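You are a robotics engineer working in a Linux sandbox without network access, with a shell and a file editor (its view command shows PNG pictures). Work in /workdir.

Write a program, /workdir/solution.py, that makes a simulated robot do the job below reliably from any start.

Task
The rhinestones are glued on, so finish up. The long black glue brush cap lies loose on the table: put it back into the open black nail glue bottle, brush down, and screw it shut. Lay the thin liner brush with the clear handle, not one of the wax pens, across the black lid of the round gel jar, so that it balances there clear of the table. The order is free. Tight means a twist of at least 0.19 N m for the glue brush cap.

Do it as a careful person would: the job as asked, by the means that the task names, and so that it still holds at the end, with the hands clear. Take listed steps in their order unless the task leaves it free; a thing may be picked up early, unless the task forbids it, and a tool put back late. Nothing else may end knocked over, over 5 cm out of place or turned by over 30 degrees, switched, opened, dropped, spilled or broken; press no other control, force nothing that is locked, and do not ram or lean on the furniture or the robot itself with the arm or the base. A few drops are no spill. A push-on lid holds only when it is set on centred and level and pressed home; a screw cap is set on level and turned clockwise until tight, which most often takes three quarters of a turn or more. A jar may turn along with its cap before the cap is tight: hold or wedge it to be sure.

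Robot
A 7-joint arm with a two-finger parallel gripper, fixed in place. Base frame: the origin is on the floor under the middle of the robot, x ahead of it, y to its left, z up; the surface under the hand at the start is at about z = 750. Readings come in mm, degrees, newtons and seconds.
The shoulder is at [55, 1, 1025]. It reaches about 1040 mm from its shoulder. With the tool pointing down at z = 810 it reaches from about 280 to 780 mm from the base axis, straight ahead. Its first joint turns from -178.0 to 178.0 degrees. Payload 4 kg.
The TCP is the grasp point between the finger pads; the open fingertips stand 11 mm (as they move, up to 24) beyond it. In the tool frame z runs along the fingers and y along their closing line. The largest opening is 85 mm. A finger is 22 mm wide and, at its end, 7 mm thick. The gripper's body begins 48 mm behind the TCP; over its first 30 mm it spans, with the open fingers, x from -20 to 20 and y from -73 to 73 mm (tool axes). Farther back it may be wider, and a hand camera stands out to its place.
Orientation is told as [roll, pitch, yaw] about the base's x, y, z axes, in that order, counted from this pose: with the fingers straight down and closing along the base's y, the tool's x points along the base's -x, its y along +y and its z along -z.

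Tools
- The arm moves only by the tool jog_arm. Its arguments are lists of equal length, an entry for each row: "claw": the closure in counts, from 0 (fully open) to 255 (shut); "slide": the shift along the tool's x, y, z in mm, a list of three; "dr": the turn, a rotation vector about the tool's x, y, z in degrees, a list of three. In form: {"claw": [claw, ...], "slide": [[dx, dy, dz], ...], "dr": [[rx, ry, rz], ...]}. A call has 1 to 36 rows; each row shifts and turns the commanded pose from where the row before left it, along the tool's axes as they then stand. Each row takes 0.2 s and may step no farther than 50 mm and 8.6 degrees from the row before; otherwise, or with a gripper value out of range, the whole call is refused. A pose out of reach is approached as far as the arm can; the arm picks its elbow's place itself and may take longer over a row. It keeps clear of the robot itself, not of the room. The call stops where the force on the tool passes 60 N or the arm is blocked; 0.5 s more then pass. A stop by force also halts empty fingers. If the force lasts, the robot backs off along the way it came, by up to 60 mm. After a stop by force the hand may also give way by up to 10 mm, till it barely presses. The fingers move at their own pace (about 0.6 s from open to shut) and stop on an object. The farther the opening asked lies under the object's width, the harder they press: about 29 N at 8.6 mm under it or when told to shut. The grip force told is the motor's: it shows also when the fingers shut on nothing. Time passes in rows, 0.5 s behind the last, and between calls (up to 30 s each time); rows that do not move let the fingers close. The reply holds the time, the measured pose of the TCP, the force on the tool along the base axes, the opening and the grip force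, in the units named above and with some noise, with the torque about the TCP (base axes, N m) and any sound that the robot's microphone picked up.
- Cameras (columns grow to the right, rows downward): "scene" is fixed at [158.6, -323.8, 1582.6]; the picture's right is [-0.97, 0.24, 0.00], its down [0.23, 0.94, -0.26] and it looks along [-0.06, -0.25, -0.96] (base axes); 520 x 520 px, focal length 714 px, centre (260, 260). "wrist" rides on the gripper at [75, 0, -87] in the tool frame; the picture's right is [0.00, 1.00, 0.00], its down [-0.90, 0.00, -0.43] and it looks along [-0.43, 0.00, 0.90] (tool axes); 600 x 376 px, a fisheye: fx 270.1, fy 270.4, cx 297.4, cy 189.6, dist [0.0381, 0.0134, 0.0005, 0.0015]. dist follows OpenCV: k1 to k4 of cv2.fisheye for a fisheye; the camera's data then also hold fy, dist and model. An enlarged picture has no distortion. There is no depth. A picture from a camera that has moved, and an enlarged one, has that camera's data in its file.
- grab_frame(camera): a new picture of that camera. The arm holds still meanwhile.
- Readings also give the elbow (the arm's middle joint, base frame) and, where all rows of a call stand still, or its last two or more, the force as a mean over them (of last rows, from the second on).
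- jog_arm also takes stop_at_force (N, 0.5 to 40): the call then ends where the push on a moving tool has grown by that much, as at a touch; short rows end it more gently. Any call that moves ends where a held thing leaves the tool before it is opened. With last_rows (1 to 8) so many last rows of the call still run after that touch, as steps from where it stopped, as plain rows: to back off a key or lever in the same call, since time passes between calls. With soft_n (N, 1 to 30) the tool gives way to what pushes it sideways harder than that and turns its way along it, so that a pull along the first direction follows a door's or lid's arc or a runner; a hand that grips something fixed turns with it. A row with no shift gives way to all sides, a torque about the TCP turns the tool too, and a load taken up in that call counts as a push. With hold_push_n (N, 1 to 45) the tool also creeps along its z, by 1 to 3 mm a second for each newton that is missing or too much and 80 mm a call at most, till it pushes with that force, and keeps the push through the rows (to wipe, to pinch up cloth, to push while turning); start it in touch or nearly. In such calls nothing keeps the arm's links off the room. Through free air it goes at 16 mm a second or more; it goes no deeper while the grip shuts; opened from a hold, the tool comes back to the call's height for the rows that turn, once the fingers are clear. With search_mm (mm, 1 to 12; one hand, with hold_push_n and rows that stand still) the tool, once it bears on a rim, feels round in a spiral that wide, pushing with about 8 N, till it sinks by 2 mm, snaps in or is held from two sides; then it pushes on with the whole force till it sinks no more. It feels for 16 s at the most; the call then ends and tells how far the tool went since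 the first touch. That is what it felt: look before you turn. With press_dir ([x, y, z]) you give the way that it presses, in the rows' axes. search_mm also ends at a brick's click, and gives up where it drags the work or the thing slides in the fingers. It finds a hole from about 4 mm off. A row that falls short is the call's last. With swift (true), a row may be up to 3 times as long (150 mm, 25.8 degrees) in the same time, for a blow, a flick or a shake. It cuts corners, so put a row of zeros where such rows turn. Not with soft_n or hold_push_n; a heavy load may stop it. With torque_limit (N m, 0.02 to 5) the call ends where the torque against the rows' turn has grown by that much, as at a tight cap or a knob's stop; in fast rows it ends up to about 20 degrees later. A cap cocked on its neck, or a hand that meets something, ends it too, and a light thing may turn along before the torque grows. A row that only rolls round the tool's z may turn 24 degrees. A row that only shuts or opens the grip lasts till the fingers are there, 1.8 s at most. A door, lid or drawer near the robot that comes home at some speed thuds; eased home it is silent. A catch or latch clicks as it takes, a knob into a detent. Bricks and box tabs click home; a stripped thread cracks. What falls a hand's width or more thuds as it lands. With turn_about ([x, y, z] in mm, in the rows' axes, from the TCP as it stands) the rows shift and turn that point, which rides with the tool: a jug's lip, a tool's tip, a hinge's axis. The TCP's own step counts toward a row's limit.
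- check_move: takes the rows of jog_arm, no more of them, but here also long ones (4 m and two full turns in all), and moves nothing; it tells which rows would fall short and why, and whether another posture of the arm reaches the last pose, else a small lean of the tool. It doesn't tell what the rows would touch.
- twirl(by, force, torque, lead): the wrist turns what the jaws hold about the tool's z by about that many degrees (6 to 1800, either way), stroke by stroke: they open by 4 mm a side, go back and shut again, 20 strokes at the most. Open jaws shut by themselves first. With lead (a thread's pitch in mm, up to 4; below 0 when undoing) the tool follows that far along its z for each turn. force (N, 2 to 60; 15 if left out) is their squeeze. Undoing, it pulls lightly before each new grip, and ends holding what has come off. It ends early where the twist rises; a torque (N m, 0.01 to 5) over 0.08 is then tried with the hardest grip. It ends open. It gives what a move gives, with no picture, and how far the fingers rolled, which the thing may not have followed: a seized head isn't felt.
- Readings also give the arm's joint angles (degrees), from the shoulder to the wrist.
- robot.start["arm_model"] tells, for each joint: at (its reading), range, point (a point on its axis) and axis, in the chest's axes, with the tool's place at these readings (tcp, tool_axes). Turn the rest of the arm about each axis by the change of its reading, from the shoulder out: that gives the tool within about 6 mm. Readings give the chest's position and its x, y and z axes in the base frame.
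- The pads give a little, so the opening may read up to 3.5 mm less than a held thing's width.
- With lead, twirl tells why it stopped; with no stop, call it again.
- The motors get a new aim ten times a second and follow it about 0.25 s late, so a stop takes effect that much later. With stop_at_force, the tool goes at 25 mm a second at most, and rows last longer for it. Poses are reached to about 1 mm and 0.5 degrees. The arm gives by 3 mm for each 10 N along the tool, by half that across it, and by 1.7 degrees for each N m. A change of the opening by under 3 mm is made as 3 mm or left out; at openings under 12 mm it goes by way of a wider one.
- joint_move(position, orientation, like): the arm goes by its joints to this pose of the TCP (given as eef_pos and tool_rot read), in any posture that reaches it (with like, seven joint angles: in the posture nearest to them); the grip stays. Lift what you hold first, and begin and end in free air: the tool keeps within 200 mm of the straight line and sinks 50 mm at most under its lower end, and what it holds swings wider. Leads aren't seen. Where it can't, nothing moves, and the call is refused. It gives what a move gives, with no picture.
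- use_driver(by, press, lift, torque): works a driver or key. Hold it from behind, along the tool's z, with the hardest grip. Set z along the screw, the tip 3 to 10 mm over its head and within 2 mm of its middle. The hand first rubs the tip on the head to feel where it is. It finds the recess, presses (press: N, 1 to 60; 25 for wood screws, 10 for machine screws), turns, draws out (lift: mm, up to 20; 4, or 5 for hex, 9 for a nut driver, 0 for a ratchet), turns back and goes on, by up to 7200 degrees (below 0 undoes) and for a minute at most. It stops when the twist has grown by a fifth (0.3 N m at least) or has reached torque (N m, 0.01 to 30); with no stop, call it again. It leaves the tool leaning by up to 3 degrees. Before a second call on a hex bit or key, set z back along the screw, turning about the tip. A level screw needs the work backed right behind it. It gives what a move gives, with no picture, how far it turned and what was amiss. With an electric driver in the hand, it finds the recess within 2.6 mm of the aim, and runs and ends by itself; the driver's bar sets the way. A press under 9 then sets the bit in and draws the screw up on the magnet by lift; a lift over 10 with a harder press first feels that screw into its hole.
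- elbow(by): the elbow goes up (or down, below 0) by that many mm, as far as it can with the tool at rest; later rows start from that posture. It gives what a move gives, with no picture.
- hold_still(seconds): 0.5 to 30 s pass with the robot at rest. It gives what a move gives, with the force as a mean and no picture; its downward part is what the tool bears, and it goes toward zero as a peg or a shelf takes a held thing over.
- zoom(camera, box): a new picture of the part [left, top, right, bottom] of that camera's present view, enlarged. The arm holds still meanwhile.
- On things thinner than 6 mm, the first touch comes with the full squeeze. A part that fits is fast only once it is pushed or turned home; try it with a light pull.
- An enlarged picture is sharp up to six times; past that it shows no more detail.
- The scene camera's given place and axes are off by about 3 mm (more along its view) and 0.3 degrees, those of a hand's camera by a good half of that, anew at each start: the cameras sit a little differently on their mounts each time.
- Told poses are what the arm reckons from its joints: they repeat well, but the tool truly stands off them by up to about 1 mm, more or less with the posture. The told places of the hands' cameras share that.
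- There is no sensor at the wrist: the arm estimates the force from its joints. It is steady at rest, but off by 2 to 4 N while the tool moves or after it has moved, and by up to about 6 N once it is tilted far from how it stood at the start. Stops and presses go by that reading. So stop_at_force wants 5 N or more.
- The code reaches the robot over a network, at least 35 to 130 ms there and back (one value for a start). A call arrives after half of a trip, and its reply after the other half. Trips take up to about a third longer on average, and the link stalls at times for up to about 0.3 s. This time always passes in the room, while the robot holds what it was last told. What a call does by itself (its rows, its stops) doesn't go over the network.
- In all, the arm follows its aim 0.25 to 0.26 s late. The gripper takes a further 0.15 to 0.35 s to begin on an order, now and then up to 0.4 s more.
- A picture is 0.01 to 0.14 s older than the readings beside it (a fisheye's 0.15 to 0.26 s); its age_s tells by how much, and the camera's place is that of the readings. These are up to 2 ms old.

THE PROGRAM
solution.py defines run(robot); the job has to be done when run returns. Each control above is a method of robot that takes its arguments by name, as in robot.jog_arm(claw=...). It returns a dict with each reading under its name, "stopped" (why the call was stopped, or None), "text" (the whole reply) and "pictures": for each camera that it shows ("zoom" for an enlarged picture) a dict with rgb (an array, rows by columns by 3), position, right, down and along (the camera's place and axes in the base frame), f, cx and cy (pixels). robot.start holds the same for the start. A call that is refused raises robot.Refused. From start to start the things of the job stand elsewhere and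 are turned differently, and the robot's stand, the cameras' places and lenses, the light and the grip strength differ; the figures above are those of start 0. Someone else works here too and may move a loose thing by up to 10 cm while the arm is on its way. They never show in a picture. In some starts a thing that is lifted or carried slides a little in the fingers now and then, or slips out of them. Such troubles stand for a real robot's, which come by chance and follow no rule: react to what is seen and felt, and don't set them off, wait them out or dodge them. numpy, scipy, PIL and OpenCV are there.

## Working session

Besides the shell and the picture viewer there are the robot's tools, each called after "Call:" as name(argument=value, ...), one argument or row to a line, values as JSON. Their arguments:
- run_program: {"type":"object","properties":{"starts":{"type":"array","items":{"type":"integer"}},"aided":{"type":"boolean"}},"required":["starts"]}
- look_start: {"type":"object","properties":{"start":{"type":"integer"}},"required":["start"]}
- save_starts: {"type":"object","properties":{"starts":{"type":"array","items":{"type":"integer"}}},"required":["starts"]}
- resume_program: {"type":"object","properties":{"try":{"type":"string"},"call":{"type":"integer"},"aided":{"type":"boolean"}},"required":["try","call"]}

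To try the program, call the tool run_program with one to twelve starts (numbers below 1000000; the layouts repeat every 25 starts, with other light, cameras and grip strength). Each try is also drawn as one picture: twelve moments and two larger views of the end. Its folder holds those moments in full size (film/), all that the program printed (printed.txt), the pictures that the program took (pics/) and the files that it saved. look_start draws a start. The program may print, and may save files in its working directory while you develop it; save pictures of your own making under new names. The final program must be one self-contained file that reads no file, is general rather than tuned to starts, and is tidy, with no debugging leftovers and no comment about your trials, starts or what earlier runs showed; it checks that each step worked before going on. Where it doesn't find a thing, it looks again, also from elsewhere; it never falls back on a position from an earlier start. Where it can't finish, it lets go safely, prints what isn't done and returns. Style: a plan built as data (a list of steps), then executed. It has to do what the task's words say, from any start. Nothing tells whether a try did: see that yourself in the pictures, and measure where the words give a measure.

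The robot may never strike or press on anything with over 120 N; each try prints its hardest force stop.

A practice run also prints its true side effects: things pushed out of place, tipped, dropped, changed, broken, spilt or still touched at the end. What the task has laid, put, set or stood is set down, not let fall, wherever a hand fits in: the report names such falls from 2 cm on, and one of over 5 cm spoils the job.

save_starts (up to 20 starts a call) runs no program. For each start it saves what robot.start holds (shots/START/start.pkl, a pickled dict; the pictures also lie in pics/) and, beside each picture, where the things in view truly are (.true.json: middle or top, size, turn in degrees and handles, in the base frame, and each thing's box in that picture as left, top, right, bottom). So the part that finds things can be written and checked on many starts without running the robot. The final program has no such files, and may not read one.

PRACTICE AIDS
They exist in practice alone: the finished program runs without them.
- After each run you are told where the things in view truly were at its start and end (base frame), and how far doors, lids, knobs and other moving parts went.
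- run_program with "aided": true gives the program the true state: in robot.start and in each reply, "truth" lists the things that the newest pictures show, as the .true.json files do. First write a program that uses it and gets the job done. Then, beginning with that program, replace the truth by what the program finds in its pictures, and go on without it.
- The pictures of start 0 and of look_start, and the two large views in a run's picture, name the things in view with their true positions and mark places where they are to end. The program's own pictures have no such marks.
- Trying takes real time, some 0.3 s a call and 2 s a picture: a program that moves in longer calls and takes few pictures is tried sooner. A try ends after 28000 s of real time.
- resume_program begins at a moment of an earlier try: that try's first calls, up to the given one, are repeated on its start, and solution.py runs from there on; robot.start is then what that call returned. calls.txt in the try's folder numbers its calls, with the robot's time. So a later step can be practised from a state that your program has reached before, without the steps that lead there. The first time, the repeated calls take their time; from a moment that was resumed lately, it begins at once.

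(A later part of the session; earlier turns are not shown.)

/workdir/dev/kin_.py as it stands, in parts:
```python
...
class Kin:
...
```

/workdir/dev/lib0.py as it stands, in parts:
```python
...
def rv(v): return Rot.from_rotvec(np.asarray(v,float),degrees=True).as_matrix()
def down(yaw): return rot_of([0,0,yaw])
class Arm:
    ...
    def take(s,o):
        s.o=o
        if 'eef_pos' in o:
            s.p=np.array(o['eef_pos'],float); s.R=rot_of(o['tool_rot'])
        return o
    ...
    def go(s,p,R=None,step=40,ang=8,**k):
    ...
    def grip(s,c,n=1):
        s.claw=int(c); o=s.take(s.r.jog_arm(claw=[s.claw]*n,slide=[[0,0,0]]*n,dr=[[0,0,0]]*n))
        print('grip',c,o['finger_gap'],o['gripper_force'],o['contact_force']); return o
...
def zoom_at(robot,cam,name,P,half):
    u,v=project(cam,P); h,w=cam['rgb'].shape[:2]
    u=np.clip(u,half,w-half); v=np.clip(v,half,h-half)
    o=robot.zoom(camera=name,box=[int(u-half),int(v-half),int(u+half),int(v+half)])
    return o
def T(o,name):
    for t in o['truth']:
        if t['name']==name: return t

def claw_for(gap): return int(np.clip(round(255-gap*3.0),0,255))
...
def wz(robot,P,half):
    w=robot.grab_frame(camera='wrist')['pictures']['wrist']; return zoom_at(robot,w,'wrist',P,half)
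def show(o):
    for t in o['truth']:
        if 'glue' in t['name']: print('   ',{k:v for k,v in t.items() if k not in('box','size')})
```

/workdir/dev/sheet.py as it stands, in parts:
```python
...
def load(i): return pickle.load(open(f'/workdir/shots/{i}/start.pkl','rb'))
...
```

Call:
resume_program(
  try="runs/008_start0",
  call=18,
  aided=true,
)

```text
start 0: the program ran to its end; ended at 57 s after 16 calls; force stops 0; side effects: none; picture: runs/009_start0/film.png
truly, at the start (base frame, mm): nail glue bottle middle [237.0, -559.0, 778.0], turned -118.0 degrees; liner brush middle [131.0, -574.0, 755.0], turned -67.0 degrees; gel jar lid middle [116.0, -646.0, 789.0], turned 0.0 degrees; direction slider middle [-140.0, -503.0, 825.0], slid to 0.0 (shut 0.0, open 14.0); drill power switch middle [-132.0, -543.0, 822.0], turned to -13.0 degrees (shut -13.0, open 13.0); primer brush cap middle [75.0, -533.0, 787.0], turned 8.0 degrees; speed dial middle [-191.0, -542.0, 826.0], turned to 0.0 degrees (shut 0.0, open 270.0); nail drill control box middle [-170.0, -525.0, 785.0], turned 0.0 degrees; primer bottle middle [75.0, -533.0, 774.0], turned 8.0 degrees; blue wax pen middle [56.0, -533.0, 756.0], turned 97.0 degrees; cotton swab middle [71.0, -486.0, 752.0], turned 102.0 degrees; builder gel jar middle [116.0, -646.0, 770.0], turned 0.0 degrees; coiled cord middle [161.0, -405.0, 678.0]; glue brush cap middle [280.0, -567.0, 759.0], turned 0.0 degrees; gel curing lamp middle [-180.0, -825.0, 800.0], turned 0.0 degrees
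truly, at the end (base frame, mm): nail glue bottle middle [234.0, -561.0, 778.0], turned -107.0 degrees; liner brush middle [131.0, -574.0, 755.0], turned -67.0 degrees; gel jar lid middle [116.0, -646.0, 789.0], turned 0.0 degrees; glue brush cap middle [234.0, -561.0, 810.0], turned 31.0 degrees; primer brush cap middle [75.0, -533.0, 787.0], turned 8.0 degrees; pearl wax pen middle [349.0, -480.0, 755.0], turned -67.0 degrees; builder gel jar middle [116.0, -646.0, 770.0], turned 0.0 degrees; primer bottle middle [75.0, -533.0, 774.0], turned 8.0 degrees; blue wax pen middle [56.0, -533.0, 756.0], turned 97.0 degrees; cotton swab middle [71.0, -486.0, 752.0], turned 102.0 degrees; quilted arm rest middle [216.0, -792.0, 772.0]; coiled cord middle [161.0, -405.0, 678.0]; paper towel middle [460.0, -669.0, 751.0], its own corners [[531.0, -706.0, 750.0], [531.0, -706.0, 751.0], [427.0, -741.0, 751.0], [427.0, -741.0, 750.0]], 53% lying open; handpiece cradle middle [550.0, -465.0, 761.0], turned 0.0 degrees; drill power switch middle [-132.0, -543.0, 822.0], turned to -13.0 degrees (shut -13.0, open 13.0); direction slider middle [-140.0, -503.0, 825.0], slid to 0.0 (shut 0.0, open 14.0)
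truly, parts that move: direction slider slides from 0 (shut) to 14 (open) mm: 0 at the start, 0 to 0 on the way, 0 at the end; drill power switch turns from -13 (shut) to 13 (open) degrees: -13 at the start, -13 to -13 on the way, -13 at the end; speed dial turns from 0 (shut) to 270 (open) degrees: 0 at the start, 0 to 0 on the way, 0 at the end
-0.4, 3.3, 1.7] gap 17.9 stopped in row 8: the force on the tool changed by as much as was asked; the commanded pose now lies on the row's line, as far along as the tool got q [-100.3, 63.7, -17.6, 133.6, 25.4, -81.7, 21.9]
    {'name': 'nail glue bottle', 'centre': [237.0, -560.0, 779.0], 'yaw': -118.0, 'tilt': 0, 'foot_top_z': [750.0, 807.0]}
    {'name': 'glue brush cap', 'centre': [237.0, -560.0, 810.0], 'yaw': 32.0, 'tilt': 0, 'foot_top_z': [763.0, 858.0]}
time: 45.4
eef_pos: [223.7, -545.6, 844.1]
tool_rot: [-1.6, 75.8, 118.0]
contact_force: [3.6, 2.8, 7.1]
mean force: [-0.52, 3.72, 8.11]
wrist_torque: [-0.11, 0.17, -0.19]
finger_gap: 17.9
gripper_force: 28.6
joint angles: [-99.9, 64.1, -16.1, 133.4, 26.5, -83.2, 20.5]
elbow: [-10.0, -371.1, 1209.9]
joints allow a turn about the tool's z of: [300.0, -290.0]
the tool went since the first touch: [-4.3, -1.4, -0.1]
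chest position: [-0.1, 0.2, 1025.0]
chest axes: [[1.0, 0.0, 0.0], [0.0, 1.0, -0.0001], [0.0, 0.0001, 1.0]]
    {'name': 'nail glue bottle', 'centre': [233.0, -561.0, 779.0], 'yaw': -107.0, 'tilt': 1, 'foot_top_z': [750.0, 807.0]}
    {'name': 'glue brush cap', 'centre': [233.0, -561.0, 810.0], 'yaw': 32.0, 'tilt': 1, 'foot_top_z': [763.0, 858.0]}
grip 183 23.9 0.0 [1.3, 2.7, 0.4]
    {'name': 'nail glue bottle', 'centre': [234.0, -561.0, 778.0], 'yaw': -107.0, 'tilt': 0, 'foot_top_z': [750.0, 807.0]}
    {'name': 'glue brush cap', 'centre': [234.0, -561.0, 810.0], 'yaw': 31.0, 'tilt': 0, 'foot_top_z': [763.0, 858.0]}
grip 135 40.0 0.0 [1.3, 2.7, 0.4]
go [ 199.7 -503.5  856.4] err [-2.22  0.17 -3.56] [0.65 0.89 0.46] F [0.5, 2.7, 0.0] gap 40.0 None q [-103.4, 63.6, -13.0, 141.3, 31.5, -88.5, 23.5]
    {'name': 'nail glue bottle', 'centre': [234.0, -561.0, 778.0], 'yaw': -107.0, 'tilt': 0, 'foot_top_z': [750.0, 807.0]}
    {'name': 'glue brush cap', 'centre': [234.0, -561.0, 810.0], 'yaw': 31.0, 'tilt': 0, 'foot_top_z': [763.0, 858.0]}
go [ 199.7 -503.5  936.4] err [-0.32 -0.43 -3.36] [0.66 0.86 0.46] F [-0.1, 3.0, -1.3] gap 40.0 None q [-104.3, 46.2, -15.8, 144.1, 28.6, -76.8, 14.9]
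travel 21 [ 237. -559.  920.] err [ 0.3 -0.1 -4.5] [0.4 0.7 0.3] None [-71.3, 44.0, 2.0, 65.0, -0.9, 71.6, -106.7] [ -72.   43.    0.   65.   -0.   71. -108.] [0.7, -0.8, 0.0]
    {'name': 'nail glue bottle', 'centre': [234.0, -561.0, 778.0], 'yaw': -107.0, 'tilt': 0, 'foot_top_z': [750.0, 807.0]}
    {'name': 'glue brush cap', 'centre': [234.0, -561.0, 810.0], 'yaw': 31.0, 'tilt': 0, 'foot_top_z': [763.0, 858.0]}
```

```bash
cd /workdir; tail -3 runs/009_start0/calls.txt; python3 - <<'E'
s=open('dev/lib0.py').read()
s=s.replace("""    for t in o['truth']:
        if 'glue' in t['name']: print('   ',{k:v for k,v in t.items() if k not in('box','size')})""","""    print('    ',' | '.join(str(t['name'][:6])+' '+' '.join(str(v) for k,v in t.items() if k not in('box','size','name')) for t in o['truth'] if 'glue' in t['name']))""")
s+='''
def brief(o):
    skip=('time','tool_rot','elbow','chest','joint angles','mean f')
    print('; '.join(l for l in o['text'].split('\\n') if not l.startswith(skip)))
'''
open('dev/lib0.py','w').write(s)
E
cat > dev/e6.py <<'E'
def run(robot):
    a=Arm(robot); s=pickle.load(open('/workdir/shots/0/start.pkl','rb')); k=Kin(s); sc=s['pictures']['scene']
    a.claw=135; b=np.array([234,-561,778.])
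    a.go([234,-561,880],down(60)); a.go([234,-561,850]); 
    a.grip(255); show(zoom_at(robot,sc,'scene',[b[0],b[1],830],45))
    for i in range(8):
        o=a.take(robot.jog_arm(claw=[255]*4,slide=[[0,0,0]]*4,dr=[[0,0,10]]*4,hold_push_n=5)); brief(o)
        show(wz(robot,[b[0],b[1],810],60))
E
cat dev/lib0.py dev/kin_.py dev/e6.py > solution.py
```

```text
32 56.6 s jog_arm
33 56.7 s grab_frame
34 56.8 s zoom
```

Call:
resume_program(
  try="runs/009_start0",
  call=32,
  aided=true,
)

```text
start 0: the program ran to its end; ended at 75 s after 28 calls; force stops 1, the hardest at 60 N; side effects: glue bottle/cap is still touched; picture: runs/010_start0/film.png
truly, at the start (base frame, mm): nail glue bottle middle [237.0, -559.0, 778.0], turned -118.0 degrees; liner brush middle [131.0, -574.0, 755.0], turned -67.0 degrees; gel jar lid middle [116.0, -646.0, 789.0], turned 0.0 degrees; direction slider middle [-140.0, -503.0, 825.0], slid to 0.0 (shut 0.0, open 14.0); drill power switch middle [-132.0, -543.0, 822.0], turned to -13.0 degrees (shut -13.0, open 13.0); primer brush cap middle [75.0, -533.0, 787.0], turned 8.0 degrees; speed dial middle [-191.0, -542.0, 826.0], turned to 0.0 degrees (shut 0.0, open 270.0); nail drill control box middle [-170.0, -525.0, 785.0], turned 0.0 degrees; primer bottle middle [75.0, -533.0, 774.0], turned 8.0 degrees; blue wax pen middle [56.0, -533.0, 756.0], turned 97.0 degrees; cotton swab middle [71.0, -486.0, 752.0], turned 102.0 degrees; builder gel jar middle [116.0, -646.0, 770.0], turned 0.0 degrees; coiled cord middle [161.0, -405.0, 678.0]; glue brush cap middle [280.0, -567.0, 759.0], turned 0.0 degrees; gel curing lamp middle [-180.0, -825.0, 800.0], turned 0.0 degrees
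truly, at the end (base frame, mm): nail glue bottle middle [234.0, -555.0, 783.0], turned -133.0 degrees; liner brush middle [131.0, -574.0, 755.0], turned -67.0 degrees; gel jar lid middle [116.0, -646.0, 789.0], turned 0.0 degrees; glue brush cap middle [236.0, -550.0, 812.0], turned -140.0 degrees; pearl wax pen middle [349.0, -480.0, 755.0], turned -67.0 degrees; primer brush cap middle [75.0, -533.0, 787.0], turned 8.0 degrees; builder gel jar middle [116.0, -646.0, 770.0], turned 0.0 degrees; primer bottle middle [75.0, -533.0, 774.0], turned 8.0 degrees; cotton swab middle [71.0, -486.0, 752.0], turned 102.0 degrees; blue wax pen middle [56.0, -533.0, 756.0], turned 97.0 degrees; coiled cord middle [161.0, -405.0, 678.0]; quilted arm rest middle [216.0, -792.0, 772.0]; paper towel middle [460.0, -669.0, 751.0], its own corners [[531.0, -706.0, 750.0], [531.0, -706.0, 751.0], [427.0, -741.0, 751.0], [427.0, -741.0, 750.0]], 53% lying open; nail drill handpiece middle [547.0, -465.0, 766.0], turned 0.0 degrees; handpiece cradle middle [550.0, -465.0, 761.0], turned 0.0 degrees; drill power switch middle [-132.0, -543.0, 822.0], turned to -13.0 degrees (shut -13.0, open 13.0)
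truly, parts that move: direction slider slides from 0 (shut) to 14 (open) mm: 0 at the start, 0 to 0 on the way, 0 at the end; drill power switch turns from -13 (shut) to 13 (open) degrees: -13 at the start, -13 to -13 on the way, -13 at the end; speed dial turns from 0 (shut) to 270 (open) degrees: 0 at the start, 0 to 0 on the way, 0 at the end
.0 1 [750.0, 807.0] | glue b [233.0, -560.0, 809.0] -89.0 1 [761.0, 857.0]
eef_pos: [234.0, -560.5, 848.6]; contact_force: [-0.8, 1.2, 5.8]; wrist_torque: [-0.17, 0.09, -0.04]; finger_gap: 17.9; gripper_force: 29.0; joints allow a turn about the tool's z of: [0.0, -360.0]
     nail g [233.0, -559.0, 779.0] -130.0 1 [750.0, 807.0] | glue b [234.0, -559.0, 809.0] -129.0 1 [761.0, 856.0]
eef_pos: [237.8, -547.7, 841.3]; contact_force: [0.9, 0.6, 0.3]; wrist_torque: [-0.21, 0.15, 0.01]; finger_gap: 17.9; gripper_force: 29.0; out of reach, approached as far as the arm can: row 2 (row 2: joint 7 at its end (1 is at the shoulder); short by 0.0 mm and 9.0 degrees); joints allow a turn about the tool's z of: [0.0, -360.0]; stops so far: 1, the hardest at 60 N; stopped in row 2: the force on the tool passed its limit at 60 N (the readings are from after the stop); the commanded pose is now the measured one
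     nail g [234.0, -555.0, 783.0] -133.0 11 [751.0, 814.0] | glue b [236.0, -550.0, 812.0] -140.0 11 [763.0, 861.0]
eef_pos: [237.8, -547.7, 842.0]; contact_force: [0.9, 0.6, 0.3]; wrist_torque: [-0.21, 0.15, 0.01]; finger_gap: 17.9; gripper_force: 28.4; out of reach, approached as far as the arm can: row 1 (row 1: joint 7 at its end (1 is at the shoulder); short by 0.0 mm and 10.0 degrees); joints allow a turn about the tool's z of: [0.0, -360.0]; stops so far: 1, the hardest at 60 N
     nail g [234.0, -555.0, 783.0] -133.0 11 [752.0, 814.0] | glue b [236.0, -550.0, 813.0] -140.0 11 [764.0, 862.0]
eef_pos: [237.8, -547.6, 841.9]; contact_force: [0.9, 0.6, 0.3]; wrist_torque: [-0.21, 0.16, 0.01]; finger_gap: 17.9; gripper_force: 28.9; out of reach, approached as far as the arm can: row 1 (row 1: joint 7 at its end (1 is at the shoulder); short by 0.0 mm and 10.0 degrees); joints allow a turn about the tool's z of: [0.0, -360.0]; stops so far: 1, the hardest at 60 N
     nail g [234.0, -555.0, 783.0] -133.0 11 [751.0, 814.0] | glue b [236.0, -550.0, 812.0] -140.0 11 [763.0, 861.0]
eef_pos: [237.8, -547.6, 841.9]; contact_force: [0.9, 0.6, 0.3]; wrist_torque: [-0.21, 0.16, 0.01]; finger_gap: 17.9; gripper_force: 29.1; out of reach, approached as far as the arm can: row 1 (row 1: joint 7 at its end (1 is at the shoulder); short by 0.0 mm and 10.0 degrees); joints allow a turn about the tool's z of: [0.0, -360.0]; stops so far: 1, the hardest at 60 N
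     nail g [234.0, -555.0, 783.0] -133.0 11 [751.0, 814.0] | glue b [236.0, -550.0, 812.0] -140.0 11 [763.0, 861.0]
```

```bash
cd /workdir; head -12 runs/010_start0/printed.txt | cut -c1-220; cat > dev/e6.py <<'E'
def run(robot):
    a=Arm(robot); s=pickle.load(open('/workdir/shots/0/start.pkl','rb')); k=Kin(s); sc=s['pictures']['scene']
    a.claw=135; b=np.array([234,-561,778.])
    a.go([234,-561,900],down(135)); a.go([234,-561,880],down(265)); a.go([234,-561,850]); 
    a.grip(255); show(zoom_at(robot,sc,'scene',[b[0],b[1],830],45))
    for i in range(8):
        o=a.take(robot.jog_arm(claw=[255]*4,slide=[[0,0,0]]*4,dr=[[0,0,10]]*4,hold_push_n=8)); brief(o)
        show(wz(robot,[b[0],b[1],810],60))
E
cat dev/lib0.py dev/kin_.py dev/e6.py > solution.py
```

```text
go [ 234 -561  880] err [-0.9  0.   0.7] [0.  0.  0.3] F [0.3, 1.1, 0.4] gap 40.0 None q [-79.1, 46.4, -12.3, 68.3, 9.7, 66.2, -53.1]
go [ 234 -561  850] err [-0.3  0.9 -0.2] [ 0.04 -0.14  0.2 ] F [0.8, 0.4, -0.2] gap 40.0 None q [-79.5, 48.4, -13.0, 70.6, 10.8, 62.1, -54.2]
grip 255 17.9 28.6 [0.8, 0.4, 0.0]
     nail g [233.0, -561.0, 779.0] -107.0 1 [750.0, 807.0] | glue b [233.0, -561.0, 810.0] 31.0 1 [763.0, 858.0]
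eef_pos: [234.1, -560.6, 849.5]; contact_force: [-1.0, 1.0, 5.2]; wrist_torque: [-0.16, -0.01, -0.02]; finger_gap: 17.9; gripper_force: 29.1; joints allow a turn about the tool's z of: [120.0, -300.0]
     nail g [233.0, -561.0, 779.0] -114.0 1 [750.0, 807.0] | glue b [233.0, -561.0, 810.0] -9.0 1 [762.0, 857.0]
eef_pos: [234.0, -561.1, 849.1]; contact_force: [-0.6, 0.1, 5.2]; wrist_torque: [-0.15, 0.1, 0.04]; finger_gap: 17.9; gripper_force: 28.7; joints allow a turn about the tool's z of: [80.0, -340.0]
     nail g [232.0, -561.0, 779.0] -119.0 1 [750.0, 807.0] | glue b [233.0, -561.0, 810.0] -48.0 1 [762.0, 857.0]
eef_pos: [233.5, -561.2, 848.7]; contact_force: [-0.5, -0.2, 6.5]; wrist_torque: [-0.2, 0.18, 0.07]; finger_gap: 17.9; gripper_force: 29.0; joints allow a turn about the tool's z of: [40.0, -360.0]
     nail g [233.0, -560.0, 778.0] -122.0 1 [750.0, 807.0] | glue b [233.0, -560.0, 809.0] -89.0 1 [761.0, 857.0]
eef_pos: [234.0, -560.5, 848.6]; contact_force: [-0.8, 1.2, 5.8]; wrist_torque: [-0.17, 0.09, -0.04]; finger_gap: 17.9; gripper_force: 29.0; joints allow a turn about the tool's z of: [0.0, -360.0]
     nail g [233.0, -559.0, 779.0] -130.0 1 [750.0, 807.0] | glue b [234.0, -559.0, 809.0] -129.0 1 [761.0, 856.0]
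```

Call:
resume_program(
  try="runs/009_start0",
  call=32,
  aided=true,
)

```text
start 0: the program ran to its end; ended at 82 s after 29 calls; force stops 0; side effects: glue bottle/cap is still touched; picture: runs/011_start0/film.png
truly, at the start (base frame, mm): nail glue bottle middle [237.0, -559.0, 778.0], turned -118.0 degrees; liner brush middle [131.0, -574.0, 755.0], turned -67.0 degrees; gel jar lid middle [116.0, -646.0, 789.0], turned 0.0 degrees; direction slider middle [-140.0, -503.0, 825.0], slid to 0.0 (shut 0.0, open 14.0); drill power switch middle [-132.0, -543.0, 822.0], turned to -13.0 degrees (shut -13.0, open 13.0); primer brush cap middle [75.0, -533.0, 787.0], turned 8.0 degrees; speed dial middle [-191.0, -542.0, 826.0], turned to 0.0 degrees (shut 0.0, open 270.0); nail drill control box middle [-170.0, -525.0, 785.0], turned 0.0 degrees; primer bottle middle [75.0, -533.0, 774.0], turned 8.0 degrees; blue wax pen middle [56.0, -533.0, 756.0], turned 97.0 degrees; cotton swab middle [71.0, -486.0, 752.0], turned 102.0 degrees; builder gel jar middle [116.0, -646.0, 770.0], turned 0.0 degrees; coiled cord middle [161.0, -405.0, 678.0]; glue brush cap middle [280.0, -567.0, 759.0], turned 0.0 degrees; gel curing lamp middle [-180.0, -825.0, 800.0], turned 0.0 degrees
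truly, at the end (base frame, mm): nail glue bottle middle [234.0, -562.0, 778.0], turned -114.0 degrees; liner brush middle [131.0, -574.0, 755.0], turned -67.0 degrees; gel jar lid middle [116.0, -646.0, 789.0], turned 0.0 degrees; glue brush cap middle [234.0, -562.0, 807.0], turned 72.0 degrees; primer brush cap middle [75.0, -533.0, 787.0], turned 8.0 degrees; builder gel jar middle [116.0, -646.0, 770.0], turned 0.0 degrees; pearl wax pen middle [349.0, -480.0, 755.0], turned -67.0 degrees; primer bottle middle [75.0, -533.0, 774.0], turned 8.0 degrees; cotton swab middle [71.0, -486.0, 752.0], turned 102.0 degrees; blue wax pen middle [56.0, -533.0, 756.0], turned 97.0 degrees; coiled cord middle [161.0, -405.0, 678.0]; quilted arm rest middle [216.0, -792.0, 772.0]; paper towel middle [460.0, -669.0, 751.0], its own corners [[531.0, -706.0, 750.0], [531.0, -706.0, 751.0], [427.0, -741.0, 751.0], [427.0, -741.0, 750.0]], 53% lying open; nail drill handpiece middle [547.0, -465.0, 766.0], turned 0.0 degrees; handpiece cradle middle [550.0, -465.0, 761.0], turned 0.0 degrees; drill power switch middle [-132.0, -543.0, 822.0], turned to -13.0 degrees (shut -13.0, open 13.0)
truly, parts that move: direction slider slides from 0 (shut) to 14 (open) mm: 0 at the start, 0 to 0 on the way, 0 at the end; drill power switch turns from -13 (shut) to 13 (open) degrees: -13 at the start, -13 to -13 on the way, -13 at the end; speed dial turns from 0 (shut) to 270 (open) degrees: 0 at the start, 0 to 0 on the way, 0 at the end
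eef_pos: [234.3, -561.3, 849.4]; contact_force: [0.8, 1.0, 7.0]; wrist_torque: [-0.05, 0.1, -0.02]; finger_gap: 17.9; gripper_force: 28.7; joints allow a turn about the tool's z of: [320.0, -90.0]
     nail g [234.0, -562.0, 778.0] -109.0 0 [750.0, 807.0] | glue b [233.0, -562.0, 810.0] -8.0 0 [762.0, 857.0]
eef_pos: [234.6, -562.0, 848.7]; contact_force: [-0.4, 0.3, 8.4]; wrist_torque: [-0.22, -0.02, -0.03]; finger_gap: 17.9; gripper_force: 28.6; joints allow a turn about the tool's z of: [280.0, -130.0]
     nail g [234.0, -562.0, 778.0] -110.0 0 [750.0, 807.0] | glue b [234.0, -562.0, 809.0] -48.0 0 [762.0, 857.0]
eef_pos: [234.5, -562.2, 848.4]; contact_force: [0.4, 0.0, 6.9]; wrist_torque: [-0.28, 0.12, 0.0]; finger_gap: 17.9; gripper_force: 29.2; joints allow a turn about the tool's z of: [240.0, -170.0]
     nail g [234.0, -562.0, 778.0] -111.0 0 [750.0, 807.0] | glue b [234.0, -562.0, 809.0] -88.0 0 [761.0, 856.0]
eef_pos: [233.9, -562.9, 848.3]; contact_force: [0.4, -0.5, 8.2]; wrist_torque: [-0.12, 0.03, 0.0]; finger_gap: 17.9; gripper_force: 29.3; joints allow a turn about the tool's z of: [200.0, -210.0]
     nail g [234.0, -562.0, 778.0] -111.0 0 [750.0, 807.0] | glue b [234.0, -562.0, 809.0] -128.0 0 [761.0, 856.0]
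eef_pos: [233.5, -563.0, 847.9]; contact_force: [0.4, -0.7, 8.0]; wrist_torque: [-0.06, 0.2, -0.03]; finger_gap: 17.9; gripper_force: 29.0; joints allow a turn about the tool's z of: [160.0, -250.0]
     nail g [234.0, -562.0, 778.0] -112.0 0 [750.0, 807.0] | glue b [234.0, -562.0, 808.0] -168.0 0 [761.0, 856.0]
eef_pos: [232.9, -562.7, 847.6]; contact_force: [0.2, -1.7, 8.8]; wrist_torque: [0.22, 0.2, -0.04]; finger_gap: 17.9; gripper_force: 28.4; joints allow a turn about the tool's z of: [120.0, -290.0]
     nail g [234.0, -562.0, 778.0] -113.0 0 [750.0, 807.0] | glue b [234.0, -562.0, 808.0] 152.0 0 [760.0, 855.0]
eef_pos: [233.5, -562.3, 847.2]; contact_force: [-1.9, 0.2, 6.4]; wrist_torque: [-0.16, -0.12, 0.02]; finger_gap: 17.9; gripper_force: 28.6; joints allow a turn about the tool's z of: [80.0, -330.0]
     nail g [234.0, -562.0, 778.0] -113.0 0 [750.0, 807.0] | glue b [234.0, -562.0, 807.0] 112.0 0 [760.0, 855.0]
eef_pos: [233.6, -561.8, 846.9]; contact_force: [-0.4, 1.3, 7.5]; wrist_torque: [-0.02, 0.06, -0.09]; finger_gap: 17.9; gripper_force: 29.0; joints allow a turn about the tool's z of: [40.0, -360.0]
     nail g [234.0, -562.0, 778.0] -114.0 0 [750.0, 807.0] | glue b [234.0, -562.0, 807.0] 72.0 0 [759.0, 854.0]
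```

```bash
cd /workdir; tail -1 runs/011_start0/calls.txt; cat > dev/e7.py <<'E'
def run(robot):
    a=Arm(robot); s=pickle.load(open('/workdir/shots/0/start.pkl','rb')); k=Kin(s); sc=s['pictures']['scene']
    a.claw=255; b=np.array([234,-562,778.])
    a.grip(claw_for(30)); a.cp=a.p; a.cR=a.R
    a.go(a.p,a.R@rv([0,0,-160]),ang=20); a.go([234,-562,846],down(265),ang=20)
    a.grip(255); brief(a.o); show(zoom_at(robot,sc,'scene',[b[0],b[1],830],45))
    for f in (8,8,8,8,8,15,15,25,25,35,35):
        o=a.take(robot.jog_arm(claw=[255]*6,slide=[[0,0,0]]*6,dr=[[0,0,5]]*6,hold_push_n=f)); print(f,o['eef_pos'],o['contact_force'],o['wrist_torque'],o['stopped'])
        show(zoom_at(robot,sc,'scene',[b[0],b[1],830],45))
E
cat dev/lib0.py dev/kin_.py dev/e7.py > solution.py
```

```text
61 82.4 s zoom
```

Call:
resume_program(
  try="runs/011_start0",
  call=59,
  aided=true,
)

```text
start 0: the program ran to its end; ended at 113 s after 27 calls; force stops 0; side effects: glue bottle/cap is still touched; picture: runs/012_start0/film.png
truly, at the start (base frame, mm): nail glue bottle middle [237.0, -559.0, 778.0], turned -118.0 degrees; liner brush middle [131.0, -574.0, 755.0], turned -67.0 degrees; gel jar lid middle [116.0, -646.0, 789.0], turned 0.0 degrees; direction slider middle [-140.0, -503.0, 825.0], slid to 0.0 (shut 0.0, open 14.0); drill power switch middle [-132.0, -543.0, 822.0], turned to -13.0 degrees (shut -13.0, open 13.0); primer brush cap middle [75.0, -533.0, 787.0], turned 8.0 degrees; speed dial middle [-191.0, -542.0, 826.0], turned to 0.0 degrees (shut 0.0, open 270.0); nail drill control box middle [-170.0, -525.0, 785.0], turned 0.0 degrees; primer bottle middle [75.0, -533.0, 774.0], turned 8.0 degrees; blue wax pen middle [56.0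, -533.0, 756.0], turned 97.0 degrees; cotton swab middle [71.0, -486.0, 752.0], turned 102.0 degrees; builder gel jar middle [116.0, -646.0, 770.0], turned 0.0 degrees; coiled cord middle [161.0, -405.0, 678.0]; glue brush cap middle [280.0, -567.0, 759.0], turned 0.0 degrees; gel curing lamp middle [-180.0, -825.0, 800.0], turned 0.0 degrees
truly, at the end (base frame, mm): nail glue bottle middle [237.0, -567.0, 778.0], turned -126.0 degrees; liner brush middle [131.0, -574.0, 755.0], turned -67.0 degrees; gel jar lid middle [116.0, -646.0, 789.0], turned 0.0 degrees; glue brush cap middle [238.0, -567.0, 804.0], turned 102.0 degrees; pearl wax pen middle [349.0, -480.0, 755.0], turned -67.0 degrees; builder gel jar middle [116.0, -646.0, 770.0], turned 0.0 degrees; primer brush cap middle [75.0, -533.0, 787.0], turned 8.0 degrees; primer bottle middle [75.0, -533.0, 774.0], turned 8.0 degrees; blue wax pen middle [56.0, -533.0, 756.0], turned 97.0 degrees; cotton swab middle [71.0, -486.0, 752.0], turned 102.0 degrees; quilted arm rest middle [216.0, -792.0, 772.0]; coiled cord middle [161.0, -405.0, 678.0]; paper towel middle [460.0, -669.0, 751.0], its own corners [[531.0, -706.0, 750.0], [531.0, -706.0, 751.0], [427.0, -741.0, 751.0], [427.0, -741.0, 750.0]], 53% lying open; nail drill handpiece middle [547.0, -465.0, 766.0], turned 0.0 degrees; handpiece cradle middle [550.0, -465.0, 761.0], turned 0.0 degrees; rhinestone tray middle [500.0, -805.0, 754.0], turned 0.0 degrees
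truly, parts that move: direction slider slides from 0 (shut) to 14 (open) mm: 0 at the start, 0 to 0 on the way, 0 at the end; drill power switch turns from -13 (shut) to 13 (open) degrees: -13 at the start, -13 to -13 on the way, -13 at the end; speed dial turns from 0 (shut) to 270 (open) degrees: 0 at the start, 0 to 0 on the way, 0 at the end
72.7, -31.6]
go [ 234 -562  846] err [ 0.2  1.5 -6. ] [ 0.1  -0.01 -0.1 ] F [-0.2, 0.0, 0.5] gap 29.7 None q [-101.3, 71.8, -79.1, 69.7, 69.0, 86.6, 118.9]
grip 255 17.9 29.4 [-0.2, 0.1, 0.5]
eef_pos: [234.4, -560.3, 839.9]; contact_force: [-0.2, 0.1, 0.5]; wrist_torque: [-0.05, 0.01, 0.01]; finger_gap: 17.9; gripper_force: 29.4; joints allow a turn about the tool's z of: [360.0, -60.0]
     nail g [234.0, -562.0, 779.0] -114.0 0 [750.0, 807.0] | glue b [234.0, -562.0, 807.0] 72.0 0 [760.0, 855.0]
8 [235.6, -560.9, 839.5] [0.2, 0.3, 6.5] [0.06, -0.2, 0.0] None
     nail g [234.0, -562.0, 778.0] -118.0 0 [750.0, 807.0] | glue b [234.0, -562.0, 807.0] 42.0 0 [759.0, 854.0]
8 [235.7, -562.0, 839.3] [2.0, 1.2, 8.0] [-0.34, 0.05, 0.01] None
     nail g [234.0, -563.0, 778.0] -119.0 0 [750.0, 807.0] | glue b [234.0, -563.0, 806.0] 12.0 0 [759.0, 854.0]
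8 [235.5, -562.8, 838.8] [1.4, 0.0, 8.5] [-0.16, 0.07, -0.09] None
     nail g [234.0, -562.0, 778.0] -119.0 0 [750.0, 807.0] | glue b [233.0, -562.0, 806.0] -18.0 0 [759.0, 854.0]
8 [235.2, -563.2, 838.5] [0.8, -0.4, 8.0] [-0.2, 0.2, 0.01] None
     nail g [233.0, -562.0, 778.0] -120.0 0 [750.0, 807.0] | glue b [233.0, -562.0, 806.0] -48.0 0 [758.0, 853.0]
8 [234.1, -563.4, 838.3] [-0.2, -1.5, 7.4] [-0.23, 0.08, 0.01] None
     nail g [233.0, -562.0, 778.0] -121.0 0 [750.0, 807.0] | glue b [233.0, -561.0, 806.0] -78.0 0 [758.0, 853.0]
15 [234.0, -563.5, 837.9] [-1.8, 1.2, 14.9] [-0.11, 0.18, -0.1] None
     nail g [234.0, -562.0, 778.0] -122.0 0 [750.0, 807.0] | glue b [234.0, -561.0, 805.0] -108.0 0 [758.0, 853.0]
15 [233.4, -563.6, 837.6] [-1.8, 2.6, 14.5] [-0.19, 0.22, 0.01] None
     nail g [234.0, -562.0, 778.0] -123.0 0 [750.0, 807.0] | glue b [234.0, -562.0, 805.0] -138.0 0 [757.0, 852.0]
25 [233.5, -563.9, 837.2] [-1.8, 2.8, 24.1] [0.24, 0.44, -0.03] None
     nail g [235.0, -563.0, 778.0] -124.0 1 [750.0, 807.0] | glue b [235.0, -563.0, 804.0] -168.0 0 [757.0, 852.0]
25 [234.0, -563.5, 837.0] [-2.7, 5.1, 26.1] [0.13, 0.27, 0.01] None
     nail g [236.0, -563.0, 778.0] -125.0 1 [750.0, 807.0] | glue b [236.0, -564.0, 804.0] 162.0 0 [757.0, 852.0]
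35 [235.8, -564.7, 835.9] [-2.2, 7.0, 33.9] [0.04, 0.01, 0.0] None
     nail g [237.0, -565.0, 778.0] -125.0 2 [749.0, 807.0] | glue b [237.0, -566.0, 804.0] 132.0 2 [756.0, 852.0]
35 [236.9, -565.8, 835.4] [-2.4, 5.4, 33.7] [-0.12, -0.17, 0.02] None
     nail g [237.0, -567.0, 778.0] -126.0 2 [749.0, 807.0] | glue b [238.0, -567.0, 804.0] 102.0 2 [756.0, 852.0]
```

```bash
cd /workdir; tail -1 runs/012_start0/calls.txt; cat >> dev/lib0.py <<'E'
def sync(a):
    a.cp=a.p.copy(); a.cR=a.R.copy()
E
cat > dev/e7.py <<'E'
def run(robot):
    a=Arm(robot); s=pickle.load(open('/workdir/shots/0/start.pkl','rb')); k=Kin(s); sc=s['pictures']['scene']
    a.claw=255; b=np.array([237,-567,778.])
    sync(a); a.go(a.p+[0,0,10],step=3); brief(a.o)
    a.grip(claw_for(30)); sync(a); brief(a.o)
    a.go(a.p,a.R@rv([0,0,-160]),ang=20); sync(a); a.go([237,-566.5,842],down(265),ang=20); sync(a); a.go([237,-566.5,842],down(265))
    show(zoom_at(robot,sc,'scene',[b[0],b[1],830],45))
    a.grip(255); brief(a.o); show(zoom_at(robot,sc,'scene',[b[0],b[1],830],45))
    for f in (8,8,8,8,8,8,15,15,20,20,25,25,30,35,40):
        o=a.take(robot.jog_arm(claw=[255]*5,slide=[[0,0,0]]*5,dr=[[0,0,4]]*5,hold_push_n=f)); print(f,o['eef_pos'],o['contact_force'],o['wrist_torque'],o['stopped'],end='')
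        show(zoom_at(robot,sc,'scene',[b[0],b[1],830],45))
E
cat dev/lib0.py dev/kin_.py dev/e7.py > solution.py
```

```text
86 112.8 s zoom
```

Call:
resume_program(
  try="runs/012_start0",
  call=86,
  aided=true,
)

```text
start 0: the program crashed; ended at 119 s after 4 calls; force stops 0; side effects: none; picture: runs/013_start0/film.png
truly, at the start (base frame, mm): nail glue bottle middle [237.0, -559.0, 778.0], turned -118.0 degrees; liner brush middle [131.0, -574.0, 755.0], turned -67.0 degrees; gel jar lid middle [116.0, -646.0, 789.0], turned 0.0 degrees; direction slider middle [-140.0, -503.0, 825.0], slid to 0.0 (shut 0.0, open 14.0); drill power switch middle [-132.0, -543.0, 822.0], turned to -13.0 degrees (shut -13.0, open 13.0); primer brush cap middle [75.0, -533.0, 787.0], turned 8.0 degrees; speed dial middle [-191.0, -542.0, 826.0], turned to 0.0 degrees (shut 0.0, open 270.0); nail drill control box middle [-170.0, -525.0, 785.0], turned 0.0 degrees; primer bottle middle [75.0, -533.0, 774.0], turned 8.0 degrees; blue wax pen middle [56.0, -533.0, 756.0], turned 97.0 degrees; cotton swab middle [71.0, -486.0, 752.0], turned 102.0 degrees; builder gel jar middle [116.0, -646.0, 770.0], turned 0.0 degrees; coiled cord middle [161.0, -405.0, 678.0]; glue brush cap middle [280.0, -567.0, 759.0], turned 0.0 degrees; gel curing lamp middle [-180.0, -825.0, 800.0], turned 0.0 degrees
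truly, at the end (base frame, mm): nail glue bottle middle [238.0, -566.0, 778.0], turned -122.0 degrees; liner brush middle [131.0, -574.0, 755.0], turned -67.0 degrees; gel jar lid middle [116.0, -646.0, 789.0], turned 0.0 degrees; glue brush cap middle [238.0, -566.0, 804.0], turned 106.0 degrees; pearl wax pen middle [349.0, -480.0, 755.0], turned -67.0 degrees; builder gel jar middle [116.0, -646.0, 770.0], turned 0.0 degrees; primer brush cap middle [75.0, -533.0, 787.0], turned 8.0 degrees; primer bottle middle [75.0, -533.0, 774.0], turned 8.0 degrees; cotton swab middle [71.0, -486.0, 752.0], turned 102.0 degrees; blue wax pen middle [56.0, -533.0, 756.0], turned 97.0 degrees; coiled cord middle [161.0, -405.0, 678.0]; quilted arm rest middle [216.0, -792.0, 772.0]; paper towel middle [460.0, -669.0, 751.0], its own corners [[531.0, -706.0, 750.0], [531.0, -706.0, 751.0], [427.0, -741.0, 751.0], [427.0, -741.0, 750.0]], 53% lying open; nail drill handpiece middle [547.0, -465.0, 766.0], turned 0.0 degrees; handpiece cradle middle [550.0, -465.0, 761.0], turned 0.0 degrees; drill power switch middle [-132.0, -543.0, 822.0], turned to -13.0 degrees (shut -13.0, open 13.0)
truly, parts that move: direction slider slides from 0 (shut) to 14 (open) mm: 0 at the start, 0 to 0 on the way, 0 at the end; drill power switch turns from -13 (shut) to 13 (open) degrees: -13 at the start, -13 to -13 on the way, -13 at the end; speed dial turns from 0 (shut) to 270 (open) degrees: 0 at the start, 0 to 0 on the way, 0 at the end
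go [ 237.  -565.8  845.4] err [-0.5 -0.3 -9.8] [ 0.17 -0.36 -0.09] F [-0.1, -0.3, 19.5] gap 17.9 None q [-68.0, 48.5, 9.8, 72.1, -9.1, 58.8, -166.1]
eef_pos: [236.5, -566.1, 835.6]; contact_force: [-0.1, -0.3, 19.5]; wrist_torque: [-0.3, -0.07, 0.0]; finger_gap: 17.9; gripper_force: 28.4; joints allow a turn about the tool's z of: [30.0, -360.0]
grip 165 29.7 0.0 [0.1, -0.2, 0.6]
eef_pos: [236.7, -566.1, 834.7]; contact_force: [0.1, -0.2, 0.6]; wrist_torque: [-0.14, -0.09, 0.06]; finger_gap: 29.7; gripper_force: 0.0; joints allow a turn about the tool's z of: [30.0, -360.0]
go [ 236.7 -566.1  834.7] err [ -2.6   4.8 -14.3] [ 1.11  0.63 -0.  ] F [-0.2, -0.2, 0.2] gap 29.7 None q [-99.4, 66.5, -65.2, 70.8, 58.8, 76.5, -47.7]
Traceback (most recent call last):
  File "solution.py", line 131, in run
    a.go(a.p,a.R@rv([0,0,-160]),ang=20); sync(a); a.go([237,-566.5,842],down(265),ang=20); sync(a); a.go([237,-566.5,842],down(265))
                                                  ~~~~^^^^^^^^^^^^^^^^^^^^^^^^^^^^^^^^^^^
  File "solution.py", line 27, in go
    o=s.take(s.r.jog_arm(claw=[s.claw]*len(sl[i:i+36]),slide=sl[i:i+36],dr=dr[i:i+36],**k))
             ~~~~~~~~~~~^^^^^^^^^^^^^^^^^^^^^^^^^^^^^^^^^^^^^^^^^^^^^^^^^^^^^^^^^^^^^^^^^^
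Refused: row 1 steps farther than a row can; nothing moved
```

```bash
cd /workdir; cat > dev/e7.py <<'E'
def run(robot):
    a=Arm(robot); s=pickle.load(open('/workdir/shots/0/start.pkl','rb')); k=Kin(s); sc=s['pictures']['scene']
    a.claw=255; b=np.array([237,-567,778.])
    sync(a); a.go(a.p+[0,0,23],step=5); brief(a.o)
    a.grip(claw_for(30)); sync(a); brief(a.o)
    a.go(a.p+[0,0,5]); sync(a)
    a.go([237.5,-566,842],down(20)); a.go([237.5,-566,842],down(140)); sync(a); a.go([237.5,-566,842],down(265)); sync(a); a.go([237.5,-566,842],down(265))
    show(zoom_at(robot,sc,'scene',[b[0],b[1],830],45))
    a.grip(255); brief(a.o); show(zoom_at(robot,sc,'scene',[b[0],b[1],830],45))
    for f in (8,8,8,8,8,8,15,15,20,20,25,25,30,35,40):
        o=a.take(robot.jog_arm(claw=[255]*5,slide=[[0,0,0]]*5,dr=[[0,0,4]]*5,hold_push_n=f)); print(f,o['eef_pos'],o['contact_force'],o['wrist_torque'],o['stopped'],end='')
        show(zoom_at(robot,sc,'scene',[b[0],b[1],830],45))
E
cat dev/lib0.py dev/kin_.py dev/e7.py > solution.py
```

```text
(no output)
```

Call:
resume_program(
  try="runs/012_start0",
  call=86,
  aided=true,
)

```text
start 0: the program ran to its end; ended at 155 s after 40 calls; force stops 0; side effects: glue bottle/cap is still touched; picture: runs/014_start0/film.png
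truly, at the start (base frame, mm): nail glue bottle middle [237.0, -559.0, 778.0], turned -118.0 degrees; liner brush middle [131.0, -574.0, 755.0], turned -67.0 degrees; gel jar lid middle [116.0, -646.0, 789.0], turned 0.0 degrees; direction slider middle [-140.0, -503.0, 825.0], slid to 0.0 (shut 0.0, open 14.0); drill power switch middle [-132.0, -543.0, 822.0], turned to -13.0 degrees (shut -13.0, open 13.0); primer brush cap middle [75.0, -533.0, 787.0], turned 8.0 degrees; speed dial middle [-191.0, -542.0, 826.0], turned to 0.0 degrees (shut 0.0, open 270.0); nail drill control box middle [-170.0, -525.0, 785.0], turned 0.0 degrees; primer bottle middle [75.0, -533.0, 774.0], turned 8.0 degrees; blue wax pen middle [56.0, -533.0, 756.0], turned 97.0 degrees; cotton swab middle [71.0, -486.0, 752.0], turned 102.0 degrees; builder gel jar middle [116.0, -646.0, 770.0], turned 0.0 degrees; coiled cord middle [161.0, -405.0, 678.0]; glue brush cap middle [280.0, -567.0, 759.0], turned 0.0 degrees; gel curing lamp middle [-180.0, -825.0, 800.0], turned 0.0 degrees
truly, at the end (base frame, mm): nail glue bottle middle [234.0, -573.0, 778.0], turned 25.0 degrees; liner brush middle [131.0, -574.0, 755.0], turned -67.0 degrees; gel jar lid middle [116.0, -646.0, 789.0], turned 0.0 degrees; glue brush cap middle [234.0, -573.0, 803.0], turned -171.0 degrees; builder gel jar middle [116.0, -646.0, 770.0], turned 0.0 degrees; pearl wax pen middle [349.0, -480.0, 755.0], turned -67.0 degrees; primer brush cap middle [75.0, -533.0, 787.0], turned 8.0 degrees; primer bottle middle [75.0, -533.0, 774.0], turned 8.0 degrees; blue wax pen middle [56.0, -533.0, 756.0], turned 97.0 degrees; cotton swab middle [71.0, -486.0, 752.0], turned 102.0 degrees; quilted arm rest middle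 [216.0, -792.0, 772.0]; coiled cord middle [161.0, -405.0, 678.0]; paper towel middle [460.0, -669.0, 751.0], its own corners [[531.0, -706.0, 750.0], [531.0, -706.0, 751.0], [427.0, -741.0, 751.0], [427.0, -741.0, 750.0]], 53% lying open; nail drill handpiece middle [547.0, -465.0, 766.0], turned 0.0 degrees; handpiece cradle middle [550.0, -465.0, 761.0], turned 0.0 degrees; cotton swab middle [592.0, -628.0, 752.0], turned 14.0 degrees
truly, parts that move: direction slider slides from 0 (shut) to 14 (open) mm: 0 at the start, 0 to 0 on the way, 0 at the end; drill power switch turns from -13 (shut) to 13 (open) degrees: -13 at the start, -13 to -13 on the way, -13 at the end; speed dial turns from 0 (shut) to 270 (open) degrees: 0 at the start, 0 to 0 on the way, 0 at the end
40.9] [-0.7, 1.1, 6.5] [0.13, 0.27, -0.02] None     nail g [239.0, -563.0, 779.0] -132.0 1 [750.0, 807.0] | glue b [239.0, -563.0, 804.0] 62.0 1 [756.0, 851.0]
8 [237.8, -566.2, 840.8] [-0.6, 2.4, 6.4] [0.0, 0.05, 0.06] None     nail g [241.0, -564.0, 779.0] -135.0 1 [750.0, 807.0] | glue b [241.0, -564.0, 803.0] 42.0 1 [756.0, 851.0]
8 [239.4, -566.3, 840.6] [0.7, 0.1, 7.5] [0.0, -0.17, -0.07] None     nail g [243.0, -565.0, 778.0] -153.0 0 [750.0, 807.0] | glue b [243.0, -566.0, 803.0] 22.0 0 [756.0, 851.0]
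8 [239.2, -567.2, 840.4] [1.8, 1.8, 8.2] [-0.05, 0.0, 0.06] None     nail g [243.0, -568.0, 778.0] -173.0 0 [750.0, 807.0] | glue b [243.0, -568.0, 803.0] 2.0 0 [756.0, 851.0]
8 [239.3, -567.2, 840.4] [1.2, 0.0, 7.3] [-0.13, -0.16, 0.02] None     nail g [242.0, -569.0, 778.0] 167.0 0 [750.0, 807.0] | glue b [242.0, -569.0, 803.0] -18.0 0 [756.0, 851.0]
15 [239.9, -568.5, 840.5] [0.4, 3.3, 15.4] [-0.28, -0.02, -0.09] None     nail g [242.0, -572.0, 778.0] 150.0 0 [750.0, 807.0] | glue b [242.0, -572.0, 803.0] -38.0 0 [756.0, 851.0]
15 [239.1, -569.5, 840.5] [1.3, 0.7, 14.4] [-0.12, 0.23, 0.08] None     nail g [240.0, -573.0, 778.0] 130.0 0 [750.0, 807.0] | glue b [240.0, -573.0, 803.0] -58.0 0 [756.0, 851.0]
20 [239.3, -570.4, 840.4] [1.1, 2.5, 19.6] [-0.29, 0.24, -0.03] None     nail g [239.0, -575.0, 778.0] 112.0 0 [750.0, 807.0] | glue b [239.0, -574.0, 803.0] -78.0 0 [756.0, 851.0]
20 [239.0, -570.7, 840.3] [-0.5, 1.0, 19.7] [-0.26, 0.18, -0.02] None     nail g [237.0, -575.0, 778.0] 93.0 0 [750.0, 807.0] | glue b [237.0, -575.0, 803.0] -98.0 1 [755.0, 851.0]
25 [238.8, -571.6, 840.2] [0.3, 0.6, 25.4] [-0.14, 0.22, -0.12] None     nail g [236.0, -575.0, 778.0] 74.0 1 [750.0, 807.0] | glue b [236.0, -575.0, 803.0] -118.0 1 [755.0, 851.0]
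25 [238.3, -572.2, 840.3] [-0.1, 0.2, 22.6] [-0.24, 0.41, -0.01] None     nail g [234.0, -575.0, 778.0] 55.0 1 [750.0, 807.0] | glue b [234.0, -574.0, 803.0] -138.0 1 [755.0, 851.0]
30 [237.7, -573.1, 839.7] [-1.0, -0.6, 29.5] [-0.1, 0.47, -0.03] None     nail g [234.0, -574.0, 778.0] 39.0 1 [750.0, 807.0] | glue b [233.0, -574.0, 803.0] -157.0 1 [755.0, 851.0]
35 [238.6, -574.3, 836.0] [-0.4, -0.7, 32.7] [0.01, 0.36, 0.08] None     nail g [234.0, -574.0, 778.0] 33.0 1 [749.0, 807.0] | glue b [234.0, -573.0, 803.0] -162.0 1 [755.0, 851.0]
40 [238.3, -575.5, 830.5] [-2.5, 0.5, 37.8] [-0.06, 0.1, 0.12] None     nail g [234.0, -573.0, 778.0] 25.0 1 [749.0, 807.0] | glue b [234.0, -573.0, 803.0] -171.0 1 [755.0, 851.0]
```

```bash
cd /workdir; sed -n '86,112p' runs/014_start0/calls.txt | tr '\n' ';'; head -14 runs/014_start0/printed.txt | cut -c1-200; cat > dev/e8.py <<'E'
def rel(o):
    c=T(o,'glue brush cap'); b=T(o,'nail glue bottle')
    if not c or not b: return None
    return 'rel',(c['yaw']-b['yaw'])%360,'b',b['centre'],b['yaw'],b['tilt'],'cap',c['yaw'],c['foot_top_z']
def run(robot):
    a=Arm(robot); s=pickle.load(open('/workdir/shots/0/start.pkl','rb')); k=Kin(s); sc=s['pictures']['scene']
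    a.claw=255; b=np.array([242,-569,778.])
    look=lambda: zoom_at(robot,sc,'scene',[b[0],b[1],830],45)
    sync(a); a.go(a.p+[0,0,5],step=5)
    a.grip(claw_for(30)); sync(a); a.go(a.p+[0,0,3]); sync(a)
    P=[242,-569,842]
    a.go(P,down(200)); sync(a); a.go(P,down(175)); a.grip(255); a.grip(claw_for(30)); sync(a); a.go(P,down(265)); sync(a)
    for lim in (0.02,0.04,0.06,0.08):
        o=a.take(robot.jog_arm(claw=[a.claw]*5,slide=[[0,0,0]]*5,dr=[[0,0,2]]*5,torque_limit=lim)); print('free',lim,o['tool_rot'],o['wrist_torque'],o['stopped'])
    sync(a); a.go(P,down(265))
    a.grip(255); print(rel(look()))
    for f,lims in ((10,(.04,.06,.08,.12)),(20,(.08,.12,.16,.2)),(28,(.12,.16,.2,.24))):
      a.take(robot.jog_arm(claw=[255]*8,slide=[[0,0,0]]*8,dr=[[0,0,0]]*8,hold_push_n=f))
      for lim in lims:
        o=a.take(robot.jog_arm(claw=[255]*8,slide=[[0,0,0]]*8,dr=[[0,0,2.5]]*8,hold_push_n=f,torque_limit=lim)); print(f,lim,o['eef_pos'],o['tool_rot'],o['contact_force'],o['wrist_torque'],(o['stopped'] or '')[:70],end='')
        print(rel(look()))
E
cat dev/lib0.py dev/kin_.py dev/e8.py > solution.py
```

```text
86 112.8 s zoom;87 114.4 s jog_arm;88 115.6 s jog_arm;89 116.5 s jog_arm;90 119.3 s jog_arm;91 122.9 s jog_arm;92 126.7 s jog_arm;93 127.5 s jog_arm;94 127.6 s zoom;95 128.9 s jog_arm;96 129.0 s zoom;97 130.6 s jog_arm;98 130.8 s zoom;99 132.4 s jog_arm;100 132.5 s zoom;101 134.1 s jog_arm;102 134.2 s zoom;103 135.8 s jog_arm;104 136.0 s zoom;105 137.6 s jog_arm;106 137.8 s zoom;107 139.4 s jog_arm;108 139.5 s zoom;109 141.1 s jog_arm;110 141.2 s zoom;111 142.9 s jog_arm;112 143.1 s zoom;go [ 237.  -565.8  858.4] err [ -1.8   3.3 -22.2] [ 0.76  0.02 -0.1 ] F [2.1, -1.3, 2.2] gap 17.9 None q [-68.0, 48.5, 9.7, 72.1, -8.7, 59.6, -166.4]
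eef_pos: [235.2, -562.5, 836.2]; contact_force: [2.1, -1.3, 2.2]; wrist_torque: [-0.2, 0.06, 0.04]; finger_gap: 17.9; gripper_force: 28.7; joints allow a turn about the tool's z of: [30.0, -360.0]
grip 165 29.7 0.0 [1.2, -0.4, -1.0]
eef_pos: [234.6, -561.3, 833.8]; contact_force: [1.2, -0.4, -1.0]; wrist_torque: [-0.03, 0.07, 0.12]; finger_gap: 29.7; gripper_force: 0.0; joints allow a turn about the tool's z of: [30.0, -360.0]
go [ 234.6 -561.3  838.8] err [ 0.1  0.  -0.2] [-0.09 -0.04  0.  ] F [1.0, -0.2, -1.0] gap 29.7 None q [-67.9, 48.6, 9.9, 71.4, -8.5, 60.9, -166.5]
go [ 237.5 -566.   842. ] err [-0.1 -0.4  0.3] [0.15 0.16 0.3 ] F [0.0, -0.5, -0.2] gap 29.7 None q [-78.2, 49.8, -11.3, 68.8, 9.8, 62.5, -93.5]
go [ 237.5 -566.   842. ] err [0.1 0.3 0.3] [ 0.01 -0.14  0.4 ] F [0.3, 0.3, -0.5] gap 29.7 None q [-90.7, 55.1, -39.3, 68.7, 34.1, 67.4, 11.4]
go [ 237.5 -566.   842. ] err [ 0.1  0.2 -0.2] [-0.01 -0.1   0.  ] F [0.0, 0.3, 1.0] gap 29.7 None q [-98.0, 63.8, -62.7, 68.3, 54.8, 77.2, 125.1]
go [ 237.5 -566.   842. ] err [ 0.3  0.4 -0.2] [ 0.09 -0.11 -0.2 ] F [0.0, 0.2, 1.0] gap 29.7 None q [-98.0, 63.9, -62.7, 68.3, 54.7, 77.2, 125.0]
     nail g [235.0, -561.0, 778.0] -126.0 0 [750.0, 807.0] | glue b [235.0, -561.0, 804.0] 102.0 0 [756.0, 851.0]
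grip 255 17.9 28.7 [1.4, 0.7, -1.0]
eef_pos: [237.1, -566.3, 842.0]; contact_force: [1.4, 0.7, -1.0]; wrist_torque: [-0.26, 0.16, -0.07]; finger_gap: 17.9; gripper_force: 28.7; joints allow a turn about the tool's z of: [360.0, -50.0]
     nail g [237.0, -562.0, 780.0] -127.0 0 [751.0, 808.0] | glue b [237.0, -562.0, 805.0] 102.0 0 [757.0, 853.0]
8 [237.0, -566.4, 841.0] [-1.6, 1.0, 7.8] [0.06, 0.14, -0.05] None     nail g [238.0, -562.0, 779.0] -129.0 1 [750.0, 807.0] | glue b [238.0, -562.0, 804.0] 82.0 1 [756.0, 851.0]
```

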